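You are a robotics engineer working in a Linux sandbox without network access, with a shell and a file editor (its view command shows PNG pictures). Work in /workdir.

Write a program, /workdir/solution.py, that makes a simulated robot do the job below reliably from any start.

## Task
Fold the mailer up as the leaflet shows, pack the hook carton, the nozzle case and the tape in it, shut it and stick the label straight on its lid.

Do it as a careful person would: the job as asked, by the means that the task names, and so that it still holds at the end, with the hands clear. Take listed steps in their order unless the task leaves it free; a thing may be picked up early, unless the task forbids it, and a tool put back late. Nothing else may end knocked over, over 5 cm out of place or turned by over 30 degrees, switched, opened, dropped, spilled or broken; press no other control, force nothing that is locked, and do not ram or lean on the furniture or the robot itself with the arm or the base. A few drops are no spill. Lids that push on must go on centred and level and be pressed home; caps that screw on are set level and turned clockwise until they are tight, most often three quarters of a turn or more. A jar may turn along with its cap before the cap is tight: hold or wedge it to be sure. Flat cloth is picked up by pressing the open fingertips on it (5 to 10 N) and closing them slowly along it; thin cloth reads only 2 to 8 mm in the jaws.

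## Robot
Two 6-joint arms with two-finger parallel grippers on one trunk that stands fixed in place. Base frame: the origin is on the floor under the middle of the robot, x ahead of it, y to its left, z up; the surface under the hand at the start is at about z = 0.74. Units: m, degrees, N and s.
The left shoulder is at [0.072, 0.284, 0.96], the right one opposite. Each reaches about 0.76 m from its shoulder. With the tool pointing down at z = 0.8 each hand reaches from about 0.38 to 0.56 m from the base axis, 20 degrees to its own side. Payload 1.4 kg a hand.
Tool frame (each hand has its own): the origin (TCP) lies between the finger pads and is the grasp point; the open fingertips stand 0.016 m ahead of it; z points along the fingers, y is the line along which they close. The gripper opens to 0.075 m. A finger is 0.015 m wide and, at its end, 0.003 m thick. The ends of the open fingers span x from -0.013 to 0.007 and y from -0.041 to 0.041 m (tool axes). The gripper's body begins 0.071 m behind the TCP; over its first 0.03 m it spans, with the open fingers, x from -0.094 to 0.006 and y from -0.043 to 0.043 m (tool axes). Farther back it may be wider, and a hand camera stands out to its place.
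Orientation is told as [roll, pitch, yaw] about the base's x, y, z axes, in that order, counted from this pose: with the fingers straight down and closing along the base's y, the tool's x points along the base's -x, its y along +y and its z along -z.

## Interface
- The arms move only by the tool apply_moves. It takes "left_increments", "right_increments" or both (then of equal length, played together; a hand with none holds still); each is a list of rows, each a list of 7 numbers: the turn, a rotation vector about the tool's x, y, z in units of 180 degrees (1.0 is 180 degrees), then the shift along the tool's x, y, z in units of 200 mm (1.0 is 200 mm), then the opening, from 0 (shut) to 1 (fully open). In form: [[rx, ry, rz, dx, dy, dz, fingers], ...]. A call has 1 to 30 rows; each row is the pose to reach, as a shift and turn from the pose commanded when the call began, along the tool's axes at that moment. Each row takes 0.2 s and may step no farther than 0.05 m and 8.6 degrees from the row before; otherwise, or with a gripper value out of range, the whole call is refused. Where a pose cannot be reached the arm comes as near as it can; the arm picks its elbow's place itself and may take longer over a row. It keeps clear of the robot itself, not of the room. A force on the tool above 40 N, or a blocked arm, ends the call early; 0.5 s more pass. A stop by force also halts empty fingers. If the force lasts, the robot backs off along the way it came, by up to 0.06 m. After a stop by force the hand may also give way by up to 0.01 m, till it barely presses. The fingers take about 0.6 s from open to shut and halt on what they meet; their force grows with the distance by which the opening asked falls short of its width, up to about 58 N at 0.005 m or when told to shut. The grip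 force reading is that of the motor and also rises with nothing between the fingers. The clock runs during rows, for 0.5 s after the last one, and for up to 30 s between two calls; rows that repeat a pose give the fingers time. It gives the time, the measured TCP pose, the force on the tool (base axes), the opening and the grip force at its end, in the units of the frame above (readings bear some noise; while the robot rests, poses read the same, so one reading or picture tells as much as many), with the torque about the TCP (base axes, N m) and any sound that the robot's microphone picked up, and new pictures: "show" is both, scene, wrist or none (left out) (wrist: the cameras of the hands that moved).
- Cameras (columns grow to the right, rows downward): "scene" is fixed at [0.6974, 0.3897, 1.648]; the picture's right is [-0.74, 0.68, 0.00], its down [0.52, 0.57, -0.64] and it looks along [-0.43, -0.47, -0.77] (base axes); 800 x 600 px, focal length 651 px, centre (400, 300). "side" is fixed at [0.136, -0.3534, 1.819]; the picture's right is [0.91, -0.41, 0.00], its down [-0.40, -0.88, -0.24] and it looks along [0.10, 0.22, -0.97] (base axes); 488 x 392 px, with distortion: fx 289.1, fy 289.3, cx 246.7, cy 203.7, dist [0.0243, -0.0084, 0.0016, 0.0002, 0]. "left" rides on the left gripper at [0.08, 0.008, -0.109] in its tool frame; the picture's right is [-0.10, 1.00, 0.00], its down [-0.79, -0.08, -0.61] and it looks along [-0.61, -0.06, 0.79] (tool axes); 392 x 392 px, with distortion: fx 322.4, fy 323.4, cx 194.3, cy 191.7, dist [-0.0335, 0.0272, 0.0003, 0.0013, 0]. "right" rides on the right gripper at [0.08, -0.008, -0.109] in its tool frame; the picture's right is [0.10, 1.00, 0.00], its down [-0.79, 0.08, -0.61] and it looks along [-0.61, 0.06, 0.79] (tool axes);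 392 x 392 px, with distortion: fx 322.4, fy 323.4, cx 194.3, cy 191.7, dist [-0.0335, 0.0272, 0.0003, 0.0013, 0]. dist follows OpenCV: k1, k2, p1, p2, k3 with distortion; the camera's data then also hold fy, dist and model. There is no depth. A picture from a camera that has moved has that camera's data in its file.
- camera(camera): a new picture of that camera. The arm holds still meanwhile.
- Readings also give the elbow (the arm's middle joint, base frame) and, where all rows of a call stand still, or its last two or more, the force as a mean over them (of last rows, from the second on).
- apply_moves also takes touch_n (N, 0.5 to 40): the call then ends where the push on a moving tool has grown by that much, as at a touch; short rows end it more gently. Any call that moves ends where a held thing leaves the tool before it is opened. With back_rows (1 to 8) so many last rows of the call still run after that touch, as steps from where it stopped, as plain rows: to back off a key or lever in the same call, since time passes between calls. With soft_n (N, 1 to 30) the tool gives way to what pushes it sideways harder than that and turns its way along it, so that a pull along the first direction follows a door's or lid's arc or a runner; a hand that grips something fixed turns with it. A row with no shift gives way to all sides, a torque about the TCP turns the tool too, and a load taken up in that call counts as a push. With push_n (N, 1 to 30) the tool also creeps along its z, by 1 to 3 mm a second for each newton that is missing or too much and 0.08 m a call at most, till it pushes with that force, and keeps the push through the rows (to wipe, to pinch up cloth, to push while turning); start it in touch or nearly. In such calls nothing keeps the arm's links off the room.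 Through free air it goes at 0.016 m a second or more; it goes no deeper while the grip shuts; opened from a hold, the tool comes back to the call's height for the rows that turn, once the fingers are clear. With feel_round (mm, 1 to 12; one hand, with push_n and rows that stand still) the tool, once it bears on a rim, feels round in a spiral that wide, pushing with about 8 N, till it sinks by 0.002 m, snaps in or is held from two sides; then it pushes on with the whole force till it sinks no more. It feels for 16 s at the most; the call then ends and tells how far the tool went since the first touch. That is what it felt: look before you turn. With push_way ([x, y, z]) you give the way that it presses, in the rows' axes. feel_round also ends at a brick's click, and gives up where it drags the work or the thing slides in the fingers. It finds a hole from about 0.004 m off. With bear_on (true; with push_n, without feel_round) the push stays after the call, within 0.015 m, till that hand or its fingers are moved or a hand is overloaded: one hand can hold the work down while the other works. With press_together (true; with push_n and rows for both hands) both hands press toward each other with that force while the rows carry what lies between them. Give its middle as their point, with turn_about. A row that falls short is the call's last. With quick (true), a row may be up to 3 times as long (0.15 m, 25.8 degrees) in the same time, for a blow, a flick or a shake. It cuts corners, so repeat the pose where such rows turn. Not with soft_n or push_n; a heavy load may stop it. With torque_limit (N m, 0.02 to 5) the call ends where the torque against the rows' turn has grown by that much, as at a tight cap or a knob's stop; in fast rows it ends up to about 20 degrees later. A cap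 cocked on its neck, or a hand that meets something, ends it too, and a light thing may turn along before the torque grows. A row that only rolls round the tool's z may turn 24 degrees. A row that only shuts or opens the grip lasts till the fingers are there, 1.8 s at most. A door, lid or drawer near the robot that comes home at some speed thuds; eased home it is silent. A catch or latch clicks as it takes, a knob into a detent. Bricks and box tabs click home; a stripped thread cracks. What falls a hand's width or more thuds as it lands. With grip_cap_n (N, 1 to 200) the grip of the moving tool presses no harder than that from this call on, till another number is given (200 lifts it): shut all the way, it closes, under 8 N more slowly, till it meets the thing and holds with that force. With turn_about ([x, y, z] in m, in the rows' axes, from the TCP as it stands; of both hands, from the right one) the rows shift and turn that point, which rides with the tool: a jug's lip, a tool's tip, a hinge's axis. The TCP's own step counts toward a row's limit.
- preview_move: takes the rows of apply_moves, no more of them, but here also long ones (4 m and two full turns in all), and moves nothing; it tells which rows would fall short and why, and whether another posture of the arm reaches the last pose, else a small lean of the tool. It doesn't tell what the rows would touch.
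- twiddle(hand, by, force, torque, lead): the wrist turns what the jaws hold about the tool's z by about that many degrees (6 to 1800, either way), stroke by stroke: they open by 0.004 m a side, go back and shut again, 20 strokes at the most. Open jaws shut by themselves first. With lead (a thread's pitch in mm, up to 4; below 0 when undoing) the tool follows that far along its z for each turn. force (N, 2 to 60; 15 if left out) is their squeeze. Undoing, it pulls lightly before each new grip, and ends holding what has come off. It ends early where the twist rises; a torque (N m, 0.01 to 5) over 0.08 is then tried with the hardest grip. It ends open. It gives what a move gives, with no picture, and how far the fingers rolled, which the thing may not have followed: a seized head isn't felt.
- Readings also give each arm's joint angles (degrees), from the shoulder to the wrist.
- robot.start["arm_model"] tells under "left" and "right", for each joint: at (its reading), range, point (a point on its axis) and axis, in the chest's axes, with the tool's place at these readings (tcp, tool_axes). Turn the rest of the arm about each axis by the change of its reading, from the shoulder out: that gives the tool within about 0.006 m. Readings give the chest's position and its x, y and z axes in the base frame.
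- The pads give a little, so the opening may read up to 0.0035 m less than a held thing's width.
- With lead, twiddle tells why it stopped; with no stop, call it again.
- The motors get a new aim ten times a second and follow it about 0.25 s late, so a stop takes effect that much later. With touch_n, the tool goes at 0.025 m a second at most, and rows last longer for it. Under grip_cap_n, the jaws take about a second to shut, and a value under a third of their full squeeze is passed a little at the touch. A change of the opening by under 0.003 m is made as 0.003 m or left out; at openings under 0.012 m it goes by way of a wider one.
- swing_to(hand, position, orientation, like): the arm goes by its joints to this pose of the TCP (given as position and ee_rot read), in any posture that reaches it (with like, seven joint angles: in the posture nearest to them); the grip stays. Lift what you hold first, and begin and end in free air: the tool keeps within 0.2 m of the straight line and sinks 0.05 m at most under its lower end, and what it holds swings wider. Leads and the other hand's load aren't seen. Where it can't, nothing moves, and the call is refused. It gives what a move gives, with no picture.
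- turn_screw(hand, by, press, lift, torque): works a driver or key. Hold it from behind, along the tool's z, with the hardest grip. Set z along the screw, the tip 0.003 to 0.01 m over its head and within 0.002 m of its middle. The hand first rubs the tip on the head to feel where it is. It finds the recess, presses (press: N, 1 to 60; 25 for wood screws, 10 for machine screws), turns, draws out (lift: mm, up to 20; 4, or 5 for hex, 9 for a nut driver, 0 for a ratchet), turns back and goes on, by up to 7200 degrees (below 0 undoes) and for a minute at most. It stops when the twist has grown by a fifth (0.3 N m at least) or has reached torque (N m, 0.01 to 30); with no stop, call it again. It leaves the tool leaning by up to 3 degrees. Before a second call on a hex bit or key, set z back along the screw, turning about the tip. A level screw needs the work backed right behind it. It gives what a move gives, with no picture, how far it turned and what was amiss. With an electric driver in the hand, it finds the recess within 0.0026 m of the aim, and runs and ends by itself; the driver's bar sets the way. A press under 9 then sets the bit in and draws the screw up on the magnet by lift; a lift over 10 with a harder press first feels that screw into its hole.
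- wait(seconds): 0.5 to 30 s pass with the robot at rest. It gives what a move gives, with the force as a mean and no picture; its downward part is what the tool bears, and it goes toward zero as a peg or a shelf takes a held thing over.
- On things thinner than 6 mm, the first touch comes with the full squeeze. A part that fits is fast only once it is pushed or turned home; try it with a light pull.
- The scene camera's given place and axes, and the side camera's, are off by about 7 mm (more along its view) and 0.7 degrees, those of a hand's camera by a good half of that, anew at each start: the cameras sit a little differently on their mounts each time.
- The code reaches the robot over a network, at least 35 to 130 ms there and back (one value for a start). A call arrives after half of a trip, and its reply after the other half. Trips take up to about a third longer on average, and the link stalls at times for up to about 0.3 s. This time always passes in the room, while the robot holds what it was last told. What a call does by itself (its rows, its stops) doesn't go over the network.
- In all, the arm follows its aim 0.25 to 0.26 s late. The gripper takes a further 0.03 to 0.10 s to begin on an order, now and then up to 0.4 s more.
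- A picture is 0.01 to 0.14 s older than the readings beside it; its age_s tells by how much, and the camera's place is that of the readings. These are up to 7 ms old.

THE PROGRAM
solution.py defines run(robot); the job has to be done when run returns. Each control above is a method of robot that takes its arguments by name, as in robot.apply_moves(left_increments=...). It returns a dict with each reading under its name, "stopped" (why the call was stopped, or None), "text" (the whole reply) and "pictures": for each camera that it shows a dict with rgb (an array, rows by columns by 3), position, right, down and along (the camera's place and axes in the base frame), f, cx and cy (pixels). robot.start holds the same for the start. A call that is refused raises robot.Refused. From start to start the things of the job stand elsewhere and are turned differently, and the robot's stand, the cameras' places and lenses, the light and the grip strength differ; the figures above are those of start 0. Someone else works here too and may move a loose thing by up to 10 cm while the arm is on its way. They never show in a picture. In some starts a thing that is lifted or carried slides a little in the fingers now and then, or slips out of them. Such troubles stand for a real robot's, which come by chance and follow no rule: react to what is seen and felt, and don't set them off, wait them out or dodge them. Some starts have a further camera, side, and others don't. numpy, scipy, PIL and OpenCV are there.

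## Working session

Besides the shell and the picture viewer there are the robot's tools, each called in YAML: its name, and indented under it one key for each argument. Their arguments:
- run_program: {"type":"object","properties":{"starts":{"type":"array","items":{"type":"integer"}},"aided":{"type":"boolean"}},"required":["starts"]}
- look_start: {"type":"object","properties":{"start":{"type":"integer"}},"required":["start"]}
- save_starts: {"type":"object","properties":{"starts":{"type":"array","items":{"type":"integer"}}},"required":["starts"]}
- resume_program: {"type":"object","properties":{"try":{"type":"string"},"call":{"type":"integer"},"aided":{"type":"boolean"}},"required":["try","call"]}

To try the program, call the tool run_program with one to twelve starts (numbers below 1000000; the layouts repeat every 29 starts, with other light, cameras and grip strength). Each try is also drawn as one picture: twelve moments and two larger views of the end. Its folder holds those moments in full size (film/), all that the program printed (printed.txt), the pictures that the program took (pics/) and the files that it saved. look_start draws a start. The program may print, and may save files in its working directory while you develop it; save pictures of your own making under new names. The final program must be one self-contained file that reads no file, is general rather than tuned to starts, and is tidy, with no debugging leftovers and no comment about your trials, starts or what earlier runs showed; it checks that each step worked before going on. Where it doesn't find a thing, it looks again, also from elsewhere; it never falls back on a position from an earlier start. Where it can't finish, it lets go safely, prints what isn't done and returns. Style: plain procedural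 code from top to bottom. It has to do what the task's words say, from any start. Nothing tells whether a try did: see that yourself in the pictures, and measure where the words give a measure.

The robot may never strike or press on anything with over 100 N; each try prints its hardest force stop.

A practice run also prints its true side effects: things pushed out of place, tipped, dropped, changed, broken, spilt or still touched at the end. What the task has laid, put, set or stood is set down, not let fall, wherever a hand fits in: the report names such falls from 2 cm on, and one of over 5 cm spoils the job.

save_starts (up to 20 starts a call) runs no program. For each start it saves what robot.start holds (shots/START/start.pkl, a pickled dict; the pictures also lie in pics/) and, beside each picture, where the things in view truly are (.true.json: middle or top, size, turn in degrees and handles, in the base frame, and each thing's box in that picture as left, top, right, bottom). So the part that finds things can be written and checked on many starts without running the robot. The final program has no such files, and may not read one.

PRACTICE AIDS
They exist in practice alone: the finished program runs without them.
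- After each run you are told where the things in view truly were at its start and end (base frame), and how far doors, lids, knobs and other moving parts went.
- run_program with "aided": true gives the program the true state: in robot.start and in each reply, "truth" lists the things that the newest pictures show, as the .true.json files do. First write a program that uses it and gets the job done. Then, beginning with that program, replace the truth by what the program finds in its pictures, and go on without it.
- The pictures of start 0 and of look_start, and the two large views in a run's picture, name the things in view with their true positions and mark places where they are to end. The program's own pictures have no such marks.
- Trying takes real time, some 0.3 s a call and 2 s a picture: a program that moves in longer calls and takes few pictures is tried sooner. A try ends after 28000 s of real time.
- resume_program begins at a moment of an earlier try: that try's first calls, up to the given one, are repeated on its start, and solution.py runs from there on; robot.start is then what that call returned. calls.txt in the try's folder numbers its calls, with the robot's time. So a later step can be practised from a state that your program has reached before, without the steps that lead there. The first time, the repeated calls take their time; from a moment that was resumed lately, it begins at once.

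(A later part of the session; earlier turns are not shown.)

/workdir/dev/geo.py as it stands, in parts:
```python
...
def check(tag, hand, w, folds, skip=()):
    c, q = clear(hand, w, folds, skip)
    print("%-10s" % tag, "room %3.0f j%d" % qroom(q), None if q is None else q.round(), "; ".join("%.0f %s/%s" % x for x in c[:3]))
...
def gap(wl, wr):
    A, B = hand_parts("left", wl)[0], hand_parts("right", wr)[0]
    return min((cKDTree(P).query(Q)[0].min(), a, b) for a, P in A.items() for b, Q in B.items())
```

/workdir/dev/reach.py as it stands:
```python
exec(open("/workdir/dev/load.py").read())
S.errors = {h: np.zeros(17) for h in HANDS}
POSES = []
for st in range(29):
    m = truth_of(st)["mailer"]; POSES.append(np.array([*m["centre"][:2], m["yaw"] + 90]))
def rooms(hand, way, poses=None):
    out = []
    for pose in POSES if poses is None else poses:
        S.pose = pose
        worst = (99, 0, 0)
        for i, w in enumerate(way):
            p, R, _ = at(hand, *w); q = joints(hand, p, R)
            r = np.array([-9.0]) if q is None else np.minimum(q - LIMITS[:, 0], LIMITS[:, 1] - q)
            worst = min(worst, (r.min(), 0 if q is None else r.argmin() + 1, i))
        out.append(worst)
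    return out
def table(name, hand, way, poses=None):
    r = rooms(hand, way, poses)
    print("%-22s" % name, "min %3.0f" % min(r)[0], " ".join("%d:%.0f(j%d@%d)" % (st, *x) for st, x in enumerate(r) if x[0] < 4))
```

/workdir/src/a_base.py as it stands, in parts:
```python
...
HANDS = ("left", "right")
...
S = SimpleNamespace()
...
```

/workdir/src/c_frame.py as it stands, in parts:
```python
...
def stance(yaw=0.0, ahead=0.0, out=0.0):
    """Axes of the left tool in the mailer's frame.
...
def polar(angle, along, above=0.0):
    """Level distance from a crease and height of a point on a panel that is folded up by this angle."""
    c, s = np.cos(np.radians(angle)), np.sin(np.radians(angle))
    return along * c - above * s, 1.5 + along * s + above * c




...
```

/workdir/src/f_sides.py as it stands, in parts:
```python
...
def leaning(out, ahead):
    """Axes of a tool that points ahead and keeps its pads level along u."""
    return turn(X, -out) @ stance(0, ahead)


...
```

View /workdir/v/a.png

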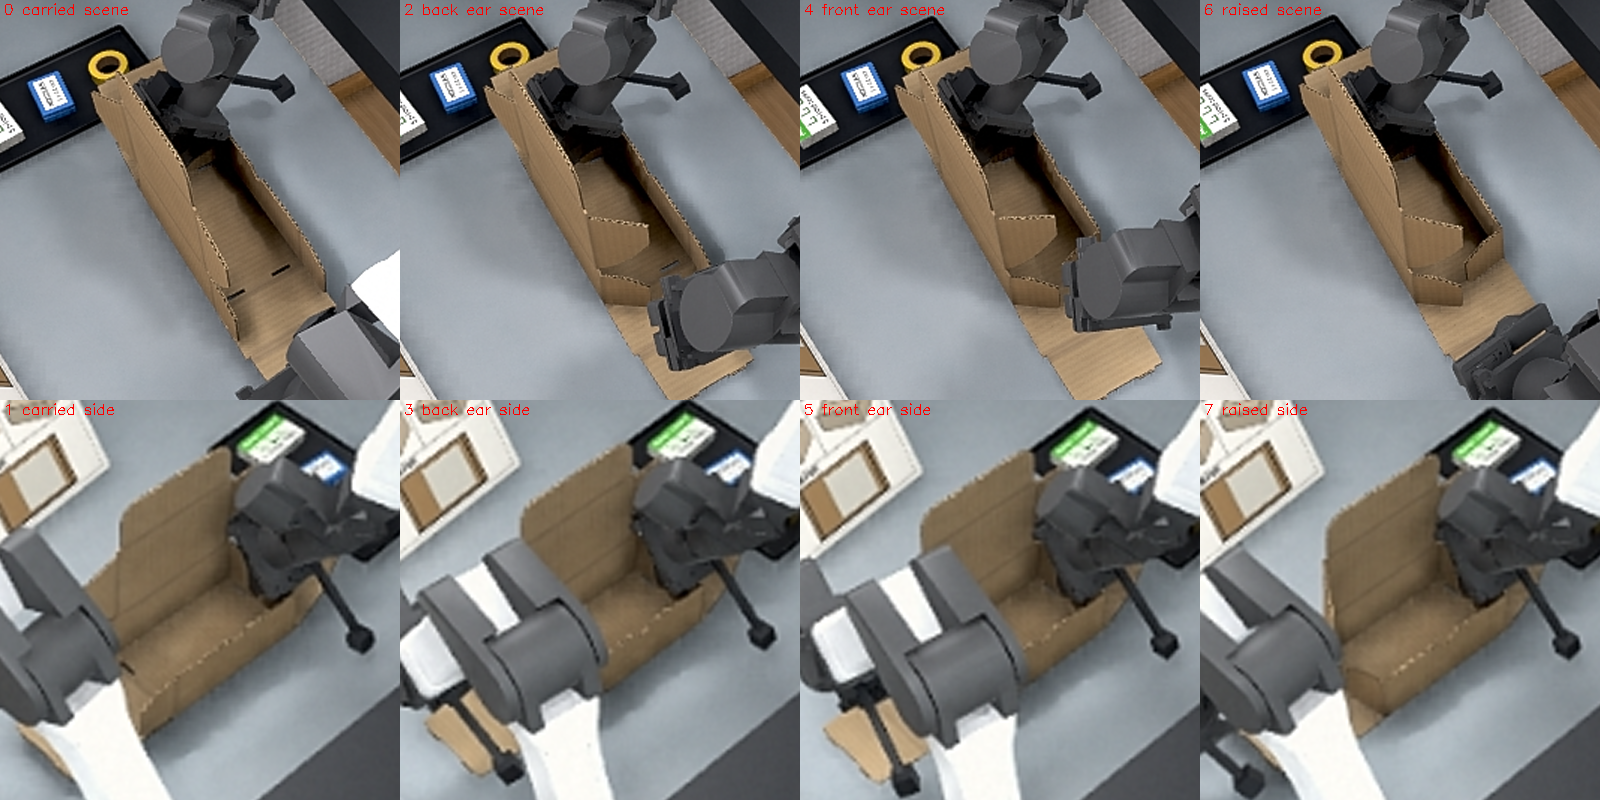

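View /workdir/runs/070_start28/film.png

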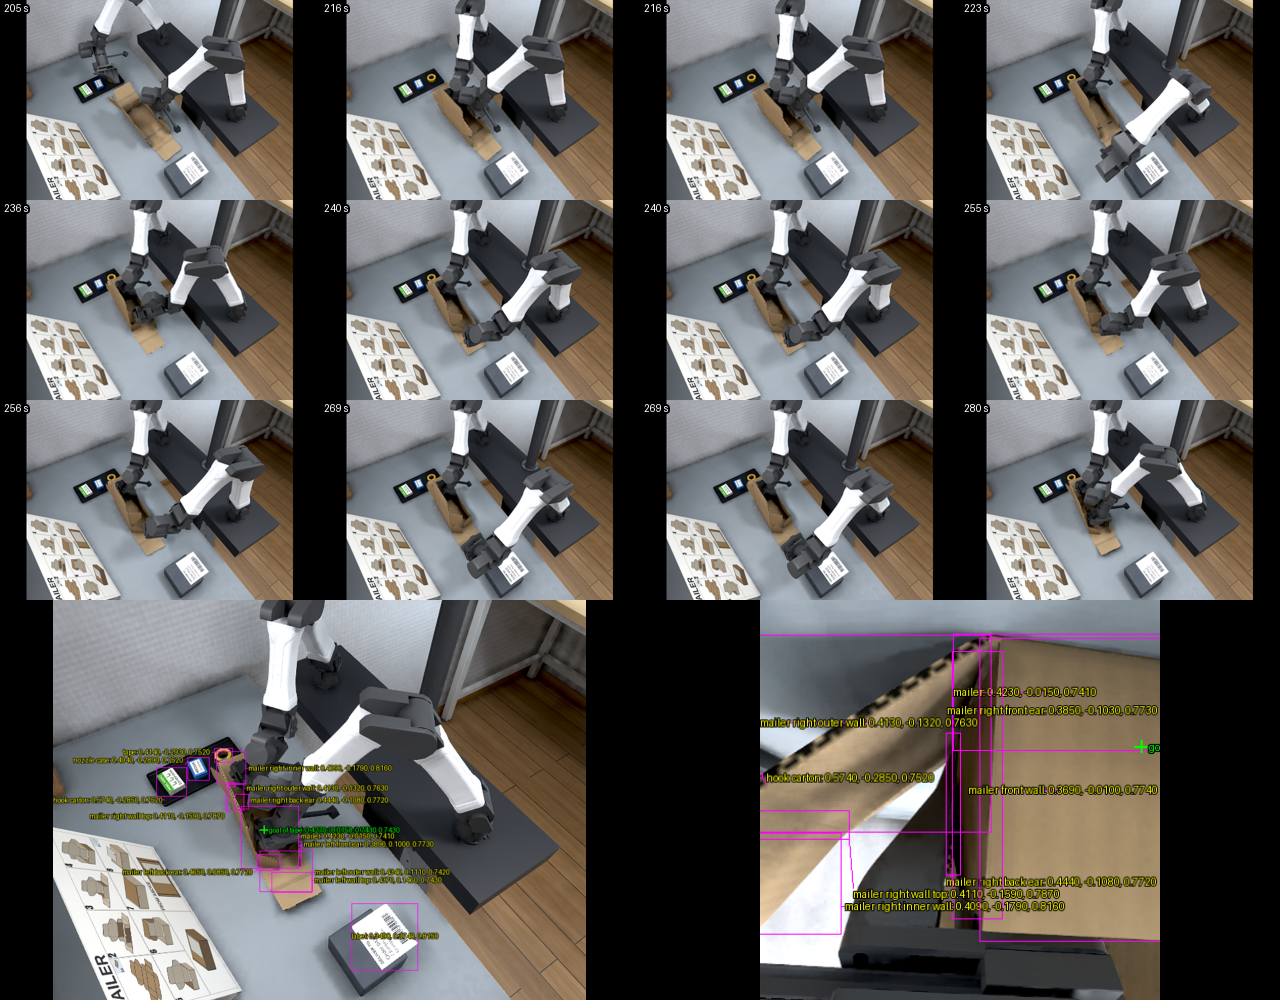

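```bash
cd /workdir && cat > dev/t2.py <<'EOF'
exec(open("/workdir/dev/geo.py").read())
def front_grip(angle, v=62, out=28, opening=0.0, back=0.0):
    ahead, z = polar(angle, 46.5)
    axes = stance(-90, 90 - angle, out)
    return np.array([-54 - ahead, v, z]) - back * axes[:, 2], axes, opening
S.pose = np.array([0.39, 0, 0.0])
for v, out in ((55, 22), (60, 25), (62, 28), (65, 30)):
    print(v, out, gap(front_grip(82, v, out), front_grip(82, v, out, 45)), gap(front_grip(82, v, out, 45, 60), front_grip(82, v, out)))
POS = [(0.39, y, 0) for y in (-0.16, -0.1, -0.04, 0.02, 0.08, 0.13)]
folds = {"back": 70, "front": 82, "right front ear": 80, "right back ear": 80, "right outer": 42, "right top": 9, "right inner": 4}
for hand in HANDS:
    for pose in POS:
        S.pose = np.array(pose, float)
        check("%s %s" % (hand[0], pose[1]), hand, front_grip(82), folds, ("front",))
        check("%s %s open" % (hand[0], pose[1]), hand, front_grip(82, opening=45, back=0), folds, ("front",))
print("double pinch")
folds = {"back": 90, "front": 90, "left front ear": 90, "left back ear": 90, "left outer": 42, "left top": 9, "left inner": 4}
for pose in POS:
    S.pose = np.array(pose, float)
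    check("%s" % pose[1], "left", ((13, 90, 12), leaning(0, 40), 0), folds, ("front ear", "back ear"))
    check("%s" % pose[1], "left", ((25, 90, 15), leaning(0, 40), 0), folds, ("front ear", "back ear"))
    print(gap(((13, 90, 12), leaning(0, 40), 0), front_grip(90)), gap(((13, 90, 12), leaning(0, 40), 0), ((-5, 70, 60), leaning(0, 25), 36)))
EOF
python3 dev/t2.py
```

```text
55 22 (np.float64(0.8709825958126487), 'house', 'house') (np.float64(41.166620496540126), 'house', 'arm')
60 25 (np.float64(23.149713579991527), 'house', 'house') (np.float64(66.95447970299597), 'house', 'house')
62 28 (np.float64(39.693904467266705), 'house', 'house') (np.float64(84.78993295260578), 'house', 'house')
65 30 (np.float64(54.1872240885255), 'house', 'house') (np.float64(98.93173757562134), 'house', 'house')
l -0.16    room  72 j4 [ 55.  38.  99.  16.  80. -34.] 10 finger/left front ear; 42 finger/base; 49 finger/left outer
l -0.16 open room  72 j4 [ 55.  38.  99.  16.  80. -34.] 23 finger/left front ear; 44 finger/base; 51 finger/left outer
l -0.1     room  62 j3 [ 50.  29. 113.  11.  78. -39.] 10 finger/left front ear; 42 finger/base; 49 finger/left outer
l -0.1 open room  62 j3 [ 50.  29. 113.  11.  78. -39.] 23 finger/left front ear; 44 finger/base; 51 finger/left outer
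l -0.04    room  51 j3 [ 43.  22. 124.   8.  75. -45.] 10 finger/left front ear; 42 finger/base; 49 finger/left outer
l -0.04 open room  51 j3 [ 43.  22. 124.   8.  75. -45.] 23 finger/left front ear; 44 finger/base; 51 finger/left outer
l 0.02     room  42 j3 [ 35.  16. 133.   8.  72. -53.] 10 finger/left front ear; 42 finger/base; 49 finger/left outer
l 0.02 open room  42 j3 [ 35.  16. 133.   8.  72. -53.] 23 finger/left front ear; 44 finger/base; 51 finger/left outer
l 0.08     room  36 j3 [ 24.  11. 139.  11.  68. -64.] 10 finger/left front ear; 42 finger/base; 49 finger/left outer
l 0.08 open room  36 j3 [ 24.  11. 139.  11.  68. -64.] 23 finger/left front ear; 44 finger/base; 51 finger/left outer
l 0.13     room  33 j3 [ 14.   8. 142.  15.  65. -75.] 10 finger/left front ear; 42 finger/base; 49 finger/left outer
l 0.13 open room  33 j3 [ 14.   8. 142.  15.  65. -75.] 23 finger/left front ear; 44 finger/base; 51 finger/left outer
r -0.16    room  33 j3 [  7.   8. 142.  18.  63. -82.] 9 finger/right front ear; 14 cam/right inner; 42 finger/base
r -0.16 open room  33 j3 [  7.   8. 142.  18.  63. -82.] 13 finger/right front ear; 14 cam/right inner; 44 finger/base
r -0.1     room  35 j3 [ 20.  10. 140.  12.  67. -68.] 9 finger/right front ear; 14 cam/right inner; 42 finger/base
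r -0.1 open room  35 j3 [ 20.  10. 140.  12.  67. -68.] 13 finger/right front ear; 14 cam/right inner; 44 finger/base
r -0.04    room  39 j3 [ 32.  14. 136.   9.  70. -56.] 9 finger/right front ear; 14 cam/right inner; 42 finger/base
r -0.04 open room  39 j3 [ 32.  14. 136.   9.  70. -56.] 13 finger/right front ear; 14 cam/right inner; 44 finger/base
r 0.02     room  47 j3 [ 41.  20. 128.   8.  74. -48.] 9 finger/right front ear; 14 cam/right inner; 42 finger/base
r 0.02 open room  47 j3 [ 41.  20. 128.   8.  74. -48.] 13 finger/right front ear; 14 cam/right inner; 44 finger/base
r 0.08     room  58 j3 [ 48.  27. 117.  10.  77. -41.] 9 finger/right front ear; 14 cam/right inner; 42 finger/base
r 0.08 open room  58 j3 [ 48.  27. 117.  10.  77. -41.] 13 finger/right front ear; 14 cam/right inner; 44 finger/base
r 0.13     room  69 j3 [ 53.  33. 106.  13.  79. -37.] 9 finger/right front ear; 14 cam/right inner; 42 finger/base
r 0.13 open room  69 j3 [ 53.  33. 106.  13.  79. -37.] 13 finger/right front ear; 14 cam/right inner; 44 finger/base
double pinch
-0.16      room  56 j5 [ 55.  48.  92.  14. 122.  48.] 3 finger/left outer; 5 finger/base; 8 finger/front
-0.16      room  57 j5 [ 54.  49.  90.  15. 121.  46.] 5 finger/left outer; 8 finger/base; 11 house/left wing
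(np.float64(42.704589700951004), 'arm', 'house') (np.float64(47.06683248918147), 'arm', 'house')
-0.1       room  58 j5 [ 50.  40. 108.   3. 120.  42.] 3 finger/left outer; 5 finger/base; 8 finger/front
-0.1       room  59 j5 [ 49.  41. 106.   4. 119.  41.] 5 finger/left outer; 8 finger/base; 11 house/left wing
(np.float64(46.269751686218314), 'arm', 'house') (np.float64(50.300235417243734), 'arm', 'house')
-0.04      room  53 j3 [ 44.  33. 122.  -6. 116.  36.] 3 finger/left outer; 5 finger/base; 8 finger/front
-0.04      room  55 j3 [ 43.  34. 120.  -5. 116.  35.] 5 finger/left outer; 8 finger/base; 11 house/left wing
(np.float64(50.8733270564253), 'arm', 'house') (np.float64(50.44620945330217), 'arm', 'arm')
0.02       room  42 j3 [ 36.  28. 133. -15. 112.  29.] 3 finger/left outer; 5 finger/base; 8 finger/front
0.02       room  44 j3 [ 35.  29. 131. -14. 112.  28.] 5 finger/left outer; 8 finger/base; 11 house/left wing
(np.float64(56.58382352268774), 'arm', 'house') (np.float64(46.76875561736849), 'arm', 'arm')
0.08       room  33 j3 [ 27.  24. 142. -22. 107.  21.] 3 finger/left outer; 5 finger/base; 8 finger/front
0.08       room  36 j3 [ 26.  25. 139. -21. 106.  20.] 5 finger/left outer; 8 finger/base; 11 house/left wing
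(np.float64(63.23215884076839), 'arm', 'house') (np.float64(45.11877389161215), 'arm', 'arm')
0.13       room  28 j3 [ 17.  22. 147. -27. 101.  13.] 3 finger/left outer; 5 finger/base; 8 finger/front
0.13       room  31 j3 [ 16.  22. 144. -25. 100.  13.] 5 finger/left outer; 8 finger/base; 11 house/left wing
(np.float64(69.45702969154466), 'house', 'house') (np.float64(46.381878783624764), 'arm', 'arm')
```

```bash
cd /workdir && for r in 036 048 050; do sed -n '/^def run/,$p' runs/${r}_start28/solution.py; cat runs/${r}_start28/printed.txt; done; cat dev/e1.py
```

```text
def run(robot):
    restore(robot, "/workdir/runs/007_start28/ck_cal.pkl")
    cheat("start")
    hold("left", 75, 55, stance(-90, 5, 20))
    lift_edge("right", (80, 139.5), (0, 1), 49.5, stance(0, 0, 8), 50)
    tell("lifted")
    trace("right", [((92, 165, 60), stance(0, 0, 47), 34), ((92, 160, 16), stance(0, 0, 47), 34)])
    trace("right", [((92, 105, 16), stance(0, 0, 47), 34)], step=0.02)
    trace("right", [((92, 105, 16), stance(0, 0, 47), 0)], rest=3)
    trace("left", [((75, 55, 60), stance(-90, 5, 20))]); go("left", *park_pose("left"))
    cheat("pinched"); checkpoint("a")
    uv = (92, 111)
    trace("right", [ear(w, 50, 0, 0, uv) for w in (0, 15, 30, 42, 52)], step=0.015); robot.wait(seconds=6); S.robot.n += 1; cheat("w52"); tell("", "right")
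    trace("right", [ear(w, 50, 0, 0, uv) for w in (40, 25)], step=0.015)
    trace("right", [ear(25, 50, 0, 10, uv)], rest=2); trace("right", [ear(25, 50, 22, 10, uv)]); trace("right", [ear(25, 50, 22, 0, uv)], rest=3); cheat("regrip")
    trace("right", [ear(w, 50, 22, 0, uv) for w in (40, 55, 70, 78)], step=0.015); robot.wait(seconds=6); S.robot.n += 1; cheat("w78"); tell("", "right")
    trace("right", [ear(w, 50, 22, 0, uv) for w in (60, 43)], step=0.015)
    trace("right", [ear(43, 50, 22, 10, uv)], rest=2); trace("right", [ear(43, 50, 40, 10)]); trace("right", [ear(43, 50, 40)], rest=3); cheat("regrip"); checkpoint("b")
    for way in (((60, 40), (80, 20)), ((90, 10), (100, 0)), ((110, -4), (120, -8)), ((130, -10), (142, -12))):
        trace("right", [ear(w, b, 40) for w, b in way], step=0.015); cheat("w%d" % way[-1][0], "scene"); tell("", "right")
    robot.wait(seconds=8); S.robot.n += 1
    trace("right", [ear(w, b, 40) for w, b in ((120, -8), (100, 0), (88, 10))], step=0.015); cheat("back"); checkpoint("c")
    trace("right", [ear(88, 10, 40, 20)], rest=3); cheat("open")
    dump()
start t38 moved [0. 0.] 0 tilt 0 
lifted t55 (array([ 7.6, -1.5]), '-0', 0) RBE=18
pinched t64 moved [0. 0.] 0 tilt 0 RBE=43
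CK a call 49 t 63.8 wall 40
w52 t66 moved [0.2 3. ] -1 tilt 2 back=49 RBE=48 front=2
 t66 (array([ 7.7, -1.4]), '-0', 2) BW=49 FW=2 RBE=48
    r tip [  62.7 -103.6   41.8] lag [-3.6  1.8  0.5] rot [0.9 1.5 0.3] F [ 2.3 -0.6 -0.7] op 2.1 
regrip t79 moved [-5.5  8.3] 2 tilt 2 back=21 lid=-1 RBE=49 front=2
w78 t81 moved [-2.1 10.2] 4 tilt 0 back=72 lid=-1 RBE=52
 t81 (array([ 7.5, -2.2]), '-0', 0) BW=72 L=-1 RBE=52
    r tip [  38.2 -110.9   45.1] lag [-2.   5.9  3.1] rot [2.3 1.1 0.2] F [1.1 0.4 3.7] op 2.1 
regrip t94 moved [-6.1 18.2] 0 tilt 0 back=36 lid=-1 RBE=47
CK b call 69 t 94.1 wall 97
w80 t96 moved [-9.2 11.7] 8 tilt 0 back=76 lid=-1 RBE=28
 t96 (array([ 7.1, -3.2]), '-0', 0) BW=76 L=-1 RBE=28
    r tip [  44.7 -124.7   46.5] lag [0.9 6.9 6.1] rot [ 2.6  0.5 -0.4] F [3.1 0.8 1.1] op 2.1 
w100 t98 moved [-7.3 16.9] 6 tilt 2 back=99 lid=-1 RBE=7 RW=-5
 t98 (array([ 6.7, -3.9]), '-0', 2) BW=99 L=-1 RBE=7 RLW=-5
    r tip [  41.8 -127.9   47.8] lag [1.2 8.  8.8] rot [3.2 0.3 0.1] F [ 2.7 -2.   0.8] op 2.1 
w120 t100 moved [-2.2 22.7] 1 tilt 1 back=120 RBE=-6 RW=-17
 t100 (array([ 6.7, -4. ]), '-0', 1) BW=120 RBE=-6 RLW=-17
    r tip [  34.5 -128.5   42.7] lag [-3.2  8.6  6.6] rot [3.4 0.4 1. ] F [ 3.3 -1.7  1. ] op 2.1 
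w142 t101 moved [ 4.9 23. ] -2 tilt 2 back=140 RBE=-12 RW=-21 front=2
 t101 (array([ 6.8, -3.8]), '-0', 2) BW=140 FW=2 RBE=-12 RLW=-21
    r tip [  24.7 -128.6   35.3] lag [-2.3  7.1  6.5] rot [2.8 0.8 1. ] F [ 1.4 -1.4  3.7] op 2.1 
back t112 moved [13.6 27.9] -6 tilt 1 back=88 RBE=3 RW=-9
CK c call 81 t 112.4 wall 135
open t114 moved [-2.8 15.4] 2 tilt 0 back=82 RBE=3 RW=-9
def run(robot):
    restore(robot, "/workdir/runs/036_start28/ck_a.pkl")
    y = 0.04
    raise_back_wall(y)
    take_ear("front", 45); checkpoint("a")
    raise_front_wall(y); tell("handover", "left", "right")
    trace("right", [ear_grip("front", 90, 10, 45, 25)], rest=3)
    trace("right", [ear_grip("front", 90, 10, 45, 25, 55)])
    trace("left", [(np.array(FRONT_GRIP[0]) - [0, 0, 5], FRONT_GRIP[1])], step=0.005)
    park("right"); locate("held"); tell("held", "left"); checkpoint("b")
    dump()
 t73 moved [3.2 0.8] -1 tilt 0 back=24 RBE=27 front=1
 t100 moved [15.6 21.2] -6 tilt 0 back=24 lid=-2 RBE=3 RW=-16 front=1
 t105 moved [0. 0.] 0 tilt 0 LFE=1 LT=1 back=81 lid=-2 RBE=3 RW=-16
CK a call 81 t 122.8 wall 113
 t135 moved [-10.7   8.9] 7 tilt 2 LFE=1 LT=1 RFE=7 back=79 lid=-1 RBE=3 RW=-16 front=90
handover t141 (array([ 9.4, -3.2]), '-0', 2) FW=90 LFE=1 LWT=1 RBE=3 RFE=8
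    l tip [-53.3  56.2  47.7] lag [ 0.7  1.2 -0.3] rot [-0.1  0.4  0. ] F [-0.2 -0.1  0.2] op 2.7 
    r tip [ -50.6 -115.7   39.7] lag [ 0.6 -0.1  0.5] rot [-0.1 -0.5  0.3] F [ 1.9 -1.4  0.2] op 2.1 
held t147 moved [ 3.6 -3.5] 0 tilt 0 LFE=1 LT=1 RFE=10 back=79 lid=-1 RBE=3 RW=-16 front=90
held t147 (array([ 7.5, -1.9]), '-0', 0) BW=79 FW=90 LFE=1 LWT=1 L=-1 RFE=10
    l tip [-56.8  57.4  43.7] lag [ 0.8 -1.1  0.7] rot [-0.4  0.1 -0.1] F [-0.4  0.7  1.9] op 2.7 
CK b call 95 t 147.2 wall 173
def run(robot):
    restore(robot, "/workdir/runs/048_start28/ck_b.pkl")
    bear_down("left", np.array(FRONT_GRIP[0]) + [-3.6, 3.5, -5], FRONT_GRIP[1], 15); checkpoint("a")
    hand, wall = "right", "back"
    def stop(bend, along=33, off=5):
        R, p = placings({wall: S.folds[wall], "left %s ear" % wall: bend})["left %s ear" % wall]
        stances = EAR_STANCES[wall]
        angles = [np.interp(bend, list(stances), column) for column in zip(*stances.values())]
        return R @ [83 if wall == "back" else -83, 90 + along, -off] + p, stance(*angles), 0
    point, axes, _ = stop(3, off=18)
    for i, w in enumerate([((60, 200, 130), stance(0, 0, 30), 0), (point + [0, 45, 10], axes, 0), (point, axes, 0)] + [stop(b) for b in np.linspace(3, 138, 10)]):
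        trace(hand, [w], step=0.015); S.tag = str(i); f = true_state("scene")[1]; print(i, {k: round(a) for k, a in f.items() if k in ("back", "lid", "right wing", "right back ear", "flap")}, lag(hand), S.last["right_ft_force"])
    dump()
CK a call 97 t 149.0 wall 5
0 {'back': 79, 'lid': -1, 'flap': 0, 'right back ear': 3, 'right wing': -16} [-0.5  0.7  0.8] [-7.6, -0.8, -0.8]
1 {'back': 79, 'lid': -1, 'flap': 0, 'right back ear': 3, 'right wing': -16} [-0.9  1.6  1.2] [-6.0, -0.3, 2.0]
2 {'back': 79, 'lid': -1, 'flap': 0, 'right back ear': 3, 'right wing': -16} [-0.1  0.7  0.9] [-2.4, 0.2, 0.2]
3 {'back': 79, 'lid': -1, 'flap': 0, 'right back ear': 8, 'right wing': -16} [-0.4  0.2  0.1] [7.3, 1.9, -2.1]
4 {'back': 79, 'lid': -1, 'flap': 0, 'right back ear': 16, 'right wing': -16} [ 0.7  0.1 -0.3] [5.6, -0.8, -2.5]
5 {'back': 79, 'lid': -1, 'flap': 0, 'right back ear': 24, 'right wing': -16} [ 2.4  0.5 -1.5] [5.0, 1.0, 0.0]
6 {'back': 79, 'lid': -1, 'flap': 0, 'right back ear': 31, 'right wing': -16} [ 4.3  2.3 -0.7] [5.3, -0.7, -2.7]
7 {'back': 79, 'lid': -1, 'flap': 0, 'right back ear': 43, 'right wing': -16} [ 3.7  3.7 -1.1] [4.9, -1.1, -2.7]
8 {'back': 79, 'lid': -1, 'flap': 0, 'right back ear': 59, 'right wing': -16} [ 2.   4.7 -1.2] [3.2, -0.7, -1.8]
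9 {'back': 86, 'lid': -1, 'flap': 0, 'right back ear': 76, 'right wing': -16} [ 0.2  4.5 -0.7] [3.8, 0.0, -3.2]
10 {'back': 85, 'lid': -1, 'flap': 0, 'right back ear': 93, 'right wing': -16} [-0.8  4.2 -0.8] [1.2, -1.3, -0.2]
11 {'back': 82, 'lid': -1, 'flap': 0, 'right back ear': 107, 'right wing': -16} [-0.3  4.6  0. ] [-2.2, -1.6, 2.7]
12 {'back': 68, 'lid': -1, 'flap': 0, 'right back ear': 119, 'right wing': -16} [ 0.4  4.2 -1.2] [0.3, -2.1, 3.8]
def run(robot):
    restore(robot, "/workdir/runs/063_start28/ck_a.pkl")
    hand = "right"
    def st(A, BC, al, out, ah, op, u=-5):
        axes = leaning(out, ah)
        return on_inner_wall(A, BC, al, u) + 3 * axes[:, 1], axes, op, -1
    A = leaning(0, 25)
    point, axes = FRONT_GRIP
    trace("left", [(point, axes, 0)]); trace("left", [(point, axes, 45)], rest=2)
    trace("left", [(point - 60 * axes[:, 2], axes, 45), ((0, 200, 190), stance(0, 25, 45), 0)]); locate("released")
    stand_back_wall("left"); locate("stood")
    trace("left", [((0, 200, 190), stance(0, 25, 45), 0), (point - 60 * axes[:, 2] - [8, 0, 0], axes, 50)])
    trace("left", [(point - [8, 0, 0], axes, 50)], step=0.02)
    trace("left", [(point, axes, 0)], rest=3); bear_down("left", point, axes, 15); locate("front"); checkpoint("b")
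    for v, z, op in ((70, 34, 29), (74, 24, 24), (80, 16, 17), (85, 10, 0)):
        trace(hand, [((-5, v, z), A, op, -1) if op else ((-5, 90, z), A, 0)], step=0.008, rest=0 if op else 3); fine("z %d" % z); rep("", hand)
    checkpoint("c")
    trace(hand, [((-5, 90, 14), leaning(0, 25), 40)], rest=3)
    trace(hand, [((-5, 90, 100), leaning(0, 25), 40), ((-5, 190, 130), leaning(20, 15), 40)]); locate("off"); checkpoint("d")
    dump()
```

```bash
cd /workdir && cat src/b_cam.py
```

```text
# ---------------------------------------------------------------- cameras

Camera = namedtuple("Camera", "p R focal centre dist")
View = namedtuple("View", "name camera rgb")


def camera_of(picture):
    axes = Rotation.from_matrix(np.column_stack([picture[k] for k in ("right", "down", "along")])).as_matrix()
    return Camera(np.array(picture["position"], float), axes,
                  np.array([picture["f"], picture.get("fy", picture["f"])]),
                  np.array([picture["cx"], picture["cy"]]), np.array(picture.get("dist", np.zeros(5)), float))


def nudged(camera, change):
    """The camera shifted (mm) and turned (degrees) along its parent's axes."""
    return camera._replace(p=camera.p + change[:3] / 1000, R=turn(change[3:], 1) @ camera.R)


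def hand_camera(hand, read, errors=None):
    e = S.errors[hand] if errors is None else errors
    p, R = true_pose(hand, *read, e)
    mount = nudged(S.mount[hand], e[11:])
    return mount._replace(p=p + R @ mount.p, R=R @ mount.R)


def project(camera, points):
    """Pixels of points; those behind the camera or far outside its view land off the picture."""
    local = (points - camera.p) @ camera.R
    depth = np.maximum(local[..., 2], 1e-3)
    x, y = np.clip(local[..., 0] / depth, -1.5, 1.5), np.clip(local[..., 1] / depth, -1.5, 1.5)
    k1, k2, p1, p2, k3 = camera.dist
    r2 = x * x + y * y
    gain = 1 + r2 * (k1 + r2 * (k2 + r2 * k3))
    bent = np.stack([x * gain + 2 * p1 * x * y + p2 * (r2 + 2 * x * x),
                     y * gain + p1 * (r2 + 2 * y * y) + 2 * p2 * x * y], -1)
    return bent * camera.focal + camera.centre


def look(name):
    rgb = S.robot.camera(camera=name)["pictures"][name]["rgb"]
    return View(name, hand_camera(name, reading(name)) if name in HANDS else S.fixed[name], rgb)


def top_view(view, centre, z, half, cell):
    """The picture laid onto a level plane: rows run along x, columns along y. Also where it has data."""
    steps = np.arange(-round(half / cell), round(half / cell) + 1) * cell
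    x, y = np.meshgrid(centre[0] + steps, centre[1] + steps, indexing="ij")
    pixels = project(view.camera, np.stack([x, y, np.full_like(x, z)], -1)).astype(np.float32)
    seen = ((pixels >= 0) & (pixels <= np.array(view.rgb.shape[1::-1]) - 1)).all(-1)
    return cv2.remap(view.rgb, pixels[..., 0], pixels[..., 1], cv2.INTER_LINEAR).astype(np.float32), seen


# ---------------------------------------------------------------- the flat blank

BOARD = 0.003
# Left half of the blank's outline (u, v in mm), in runs that have card on their right.
OUTLINE = [
    [(-118.5, 11), (-118.5, 89)],
    [(-116.5, 91), (-114.8, 115.3), (-100.6, 139.5), (-60, 139.5)],
    [(-55.1, 143), (-55.1, 158)],
    [(-51.2, 160), (-47.8, 227.3), (-42, 227.3)],
    [(-14, 227.3), (14, 227.3)],
    [(42, 227.3), (47.8, 227.3), (51.2, 160)],
    [(55.1, 158), (55.1, 143)],
    [(60, 139.5), (100.6, 139.5), (114.8, 115.3), (115.7, 104)],
    [(127.4, 102.8), (135.4, 113.6), (148.6, 126.4), (165.3, 138), (196.8, 138), (216.5, 84)],
    [(226, 77.5), (263, 77.5), (272.6, 74.4), (279.5, 67.4), (282.8, 58), (282.8, 0)]]
SLOTS = [[(17, 84.5), (39, 84.5)], [(39, 89), (17, 89)], [(-39, 84.5), (-17, 84.5)], [(-17, 89), (-39, 89)]]


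def frame_of(pose):
    """Origin and axes of the mailer from its x, y and yaw."""
    return np.array([pose[0], pose[1], TABLE]), turn(Z, pose[2])


def outline_points(pose):
    """Points along the flat blank's upper edge, and the way out of the card at each."""
    points, normals = [], []
    for line in OUTLINE + SLOTS:
        for a, b in zip(np.array(line[:-1], float), np.array(line[1:], float)):
            length, along = np.linalg.norm(b - a), unit(b - a)
            count = max(1, int((length - 3) / 4))
            for distance in 1.5 + (length - 3) * (np.arange(count) + 0.5) / count:
                for mirror in ([1, 1, 1], [1, -1, 1]):
                    points.append(np.r_[(a + distance * along) / 1000, BOARD] * mirror)
                    normals.append(np.r_[-along[1], along[0], 0] * mirror)
    origin, axes = frame_of(pose)
    return np.array(points) @ axes.T + origin, np.array(normals) @ axes.T


def find_blank(views):
    """Rough x, y and yaw of the blank, by sliding its shape over the card-coloured part of the table."""
    cell, half, centre = 0.005, 0.7, (0.4, 0.0)
    votes = 0
    for view in views:
        rgb, seen = top_view(view, centre, TABLE, half, cell)
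        warmth, bright = np.log((rgb[..., 0] + 5) / (rgb[..., 2] + 5)), rgb.mean(-1)
        lit = seen & (bright > 70)
        warmth -= np.percentile(warmth[lit], 25)
        votes = votes + (lit & (warmth > 0.25) & (warmth < 0.9)) * 1.0 - (lit & (warmth < 0.18) & (bright < 215))
    side = np.array([corner for line in OUTLINE for corner in line]) / 1000
    shape = np.vstack([side, side[::-1] * [1, -1]])
    best = (-np.inf, None)
    for yaw in range(-60, 61, 2):
        inside = np.zeros((131, 131), np.uint8)
        cv2.fillPoly(inside, [np.int32((shape @ turn(Z, yaw)[:2, :2].T / cell + 65)[:, ::-1] * 16)], 1, shift=4)
        rim = cv2.dilate(inside, np.ones((11, 11), np.uint8)) - inside
        score = cv2.filter2D(np.float32(votes), -1, np.float32(inside) - 1.5 * rim, borderType=cv2.BORDER_CONSTANT)
        row, column = np.unravel_index(score.argmax(), score.shape)
        if score.max() / inside.sum() > best[0]:
            best = (score.max() / inside.sum(), np.r_[centre + np.array([row, column]) * cell - half, yaw])
    return best


def fit_outline(view, pose, reach=40):
    """The camera's true place that puts the blank's outline on its edges in the picture.

    Gives the camera, the covariance of its place (mm, degrees) and how many edge points agree.
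    """
    smooth = cv2.GaussianBlur(np.float32(view.rgb), (0, 0), 0.7)
    warmth, bright = smooth[..., 0] - smooth[..., 2], smooth.mean(-1)
    points, normals = outline_points(pose)
    change = np.zeros(6)
    for span in [r for r in (40, 25, 15, 8, 5, 3, 3) if r <= reach]:
        camera = nudged(view.camera, change)
        pixels = project(camera, points)
        along = project(camera, points + 0.001 * np.cross(normals, Z)) - pixels
        out = np.c_[-along[:, 1], along[:, 0]] / (np.linalg.norm(along, axis=1, keepdims=True) + 1e-9)
        out *= np.sign(((project(camera, points + 0.001 * normals) - pixels) * out).sum(1, keepdims=True))
        offsets = np.arange(-span - 3, span + 3.01, 0.5)
        line = (pixels[:, None] + offsets[:, None] * out[:, None])[..., ::-1].transpose(2, 0, 1)
        warm, light = (map_coordinates(layer, line, order=1, cval=np.nan) for layer in (warmth, bright))
        drop = np.nan_to_num((warm[:, 4:-8] - warm[:, 8:-4]) * (light[:, 12:] > 70) * (light[:, :-12] > 90))
        shift, strength = peak(drop, offsets[6:-6])
        found = strength > 15
        if found.sum() < 20:
            return view.camera, None, 0
        edge = (pixels + shift[:, None] * out)[found]

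        def misses(x):
            return ((project(nudged(view.camera, x), points[found]) - edge) * out[found]).sum(1)

        prior = np.diag([1 / 20 ** 2] * 3 + [1 / 6 ** 2] * 3) * max(1, span / 3) ** 3
        change, covariance = robust_steps(misses, change, prior, max(0.5, span / 5))
    return nudged(view.camera, change), covariance, int((np.abs(misses(change)) < 0.7).sum())


def peak(profiles, offsets):
    """Place and height of each row's highest value; no height where that lies at an end."""
    rows, top = np.arange(len(profiles)), profiles.argmax(1)
    inner = np.clip(top, 1, profiles.shape[1] - 2)
    before, height, after = (profiles[rows, inner + k] for k in (-1, 0, 1))
    fraction = np.clip(0.5 * (before - after) / np.minimum(before + after - 2 * height, -1e-6), -1, 1)
    return offsets[inner] + fraction * (offsets[1] - offsets[0]), height * (top == inner)


def robust_steps(misses, x, prior, scale, count=4):
    """Gauss-Newton steps that give little weight to misses far over the scale."""
    for _ in range(count):
        miss = misses(x)
        slopes = np.column_stack([(misses(x + 0.01 * e) - miss) / 0.01 for e in np.eye(len(x))])
        weight = 1 / (1 + (miss / scale) ** 2)
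        normal = slopes.T @ (weight[:, None] * slopes) + prior
        x = x - np.linalg.solve(normal, slopes.T @ (weight * miss) + prior @ x)
    return x, np.linalg.inv(normal)


# ---------------------------------------------------------------- calibration

FINGERTIPS = np.array([[0.006, -0.039, 0.016], [0.006, 0.039, 0.016]])
ERROR_SIZES = np.array([2] * 6 + [6] * 3 + [0.7] * 2 + [4] * 3 + [0.7] * 3, float)


def fingertip_pixels(hand, views):
    """The ends of the open fingers: they stay dark while the background changes."""
    lightest = np.sort([np.float32(view.rgb).mean(-1) for view in views], 0)[-len(views) // 3]
    tips = []
    for guess in project(S.mount[hand], FINGERTIPS):
        left, top = np.int32(guess) - 40
        patch = cv2.resize(lightest[top:top + 85, left:left + 80], None, fx=4, fy=4, interpolation=cv2.INTER_CUBIC)
        dark = patch < (np.percentile(patch, 3) + np.median(patch[:100])) / 2
        _, labels, boxes, _ = cv2.connectedComponentsWithStats(np.uint8(dark))
        finger = 1 + boxes[1:, cv2.CC_STAT_AREA].argmax()
        end = boxes[finger, cv2.CC_STAT_TOP]
        tips.append([left + (np.where(labels[end + 8] == finger)[0].mean() + 0.5) / 4 - 0.5, top + end / 4 - 0.5])
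    return np.array(tips)


def viewing_poses(hand, pose):
    """Tool poses of many kinds from which the hand's camera sees much of the blank."""
    s, (origin, axes) = SIGN[hand], frame_of(pose)
    poses = []
    for u, v, yaw, ahead, inward in [
            (50, 70, -15, 0, 0), (60, 30, 20, -25, 0), (30, 60, 45, 15, 10), (80, 60, 60, -10, 30), (20, 20, 85, 0, 0),
            (40, 60, 90, 30, -5), (60, 90, 115, -10, -10), (70, 20, 110, 10, 35), (40, 100, 55, 5, -20)]:
        R = axes @ turn(Y, -ahead) @ turn(X, -s * inward) @ turn(Z, -s * yaw) @ DOWN
        target = origin + axes @ [u / 1000, s * v / 1000, 0]
        toward_shoulder = unit([0.06, 0.3 * s, TABLE] - target)
        sight = R @ [-0.5, 0, 0.866]
        for retreat in np.arange(0, 0.16, 0.02):
            camera = target + retreat * toward_shoulder + sight * 0.25 / sight[2]
            p = camera - R @ S.mount[hand].p
            if room(hand, p, R) > 5 and camera[0] > 0.2 and p[2] > TABLE + 0.09:
                poses.append((p, R))
                break
    return poses


def survey(hand, pose):
    """Look at the blank from all round; for each view the reading and the camera's place in the mailer's frame."""
    origin, axes = frame_of(pose)
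    views, sightings = [], []
    for p, R in viewing_poses(hand, pose):
        go(hand, p, R, JAW, step=0.045, rest=1)
        views.append(look(hand))
        camera, covariance, count = fit_outline(views[-1], pose)
        if count >= 50:
            spread = np.kron(np.eye(2), axes)
            covariance = spread.T @ covariance @ spread * 0.3 + np.diag([1.0] * 3 + [0.04] * 3)
            sightings.append((reading(hand), axes.T @ (camera.p - origin), axes.T @ camera.R,
                              np.linalg.cholesky(np.linalg.inv(covariance)).T))
    if len(sightings) < 4:
        raise Failed("the mailer is not seen well enough by the %s hand" % hand)
    return sightings, fingertip_pixels(hand, views)


def calibrate(pose, surveys):
    """Set both arms' errors from their surveys, and give the mailer's pose in the frame that they then share."""
    def misses(x):
        origin, axes = frame_of(pose + x[:3] * [0.001, 0.001, 1])
        parts = [x[:3] / [15, 15, 2]]
        for hand, errors in zip(HANDS, x[3:].reshape(2, -1)):
            sightings, tips = surveys[hand]
            parts += [errors / ERROR_SIZES, (project(nudged(S.mount[hand], errors[11:]), FINGERTIPS) - tips).ravel() / 0.5]
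            for read, p, R, weight in sightings:
                camera = hand_camera(hand, read, errors)
                parts.append(weight @ np.r_[(axes.T @ (camera.p - origin) - p) * 1000, turn_of(axes.T @ camera.R @ R.T)])
        return np.concatenate(parts)

    fit = least_squares(misses, np.zeros(37), loss="soft_l1", f_scale=2.0, diff_step=None, max_nfev=25)
    S.errors = dict(zip(HANDS, fit.x[3:].reshape(2, -1)))
    return pose + fit.x[:3] * [0.001, 0.001, 1]


def find_mailer():
    """Find the blank and use it as the target that calibrates the arms and the fixed cameras."""
    move({hand: [park_pose(hand)] for hand in HANDS}, step=0.045)
    views = [look(name) for name in S.fixed]
    score, pose = find_blank(views)
    surveys = {}
    for hand in HANDS:
        surveys[hand] = survey(hand, pose)
        go(hand, *park_pose(hand), step=0.045)
    S.pose = calibrate(pose, surveys)
    for view in views:
        camera, _, count = fit_outline(view, S.pose, reach=15)
        if count >= 80:
            S.fixed[view.name] = camera
```

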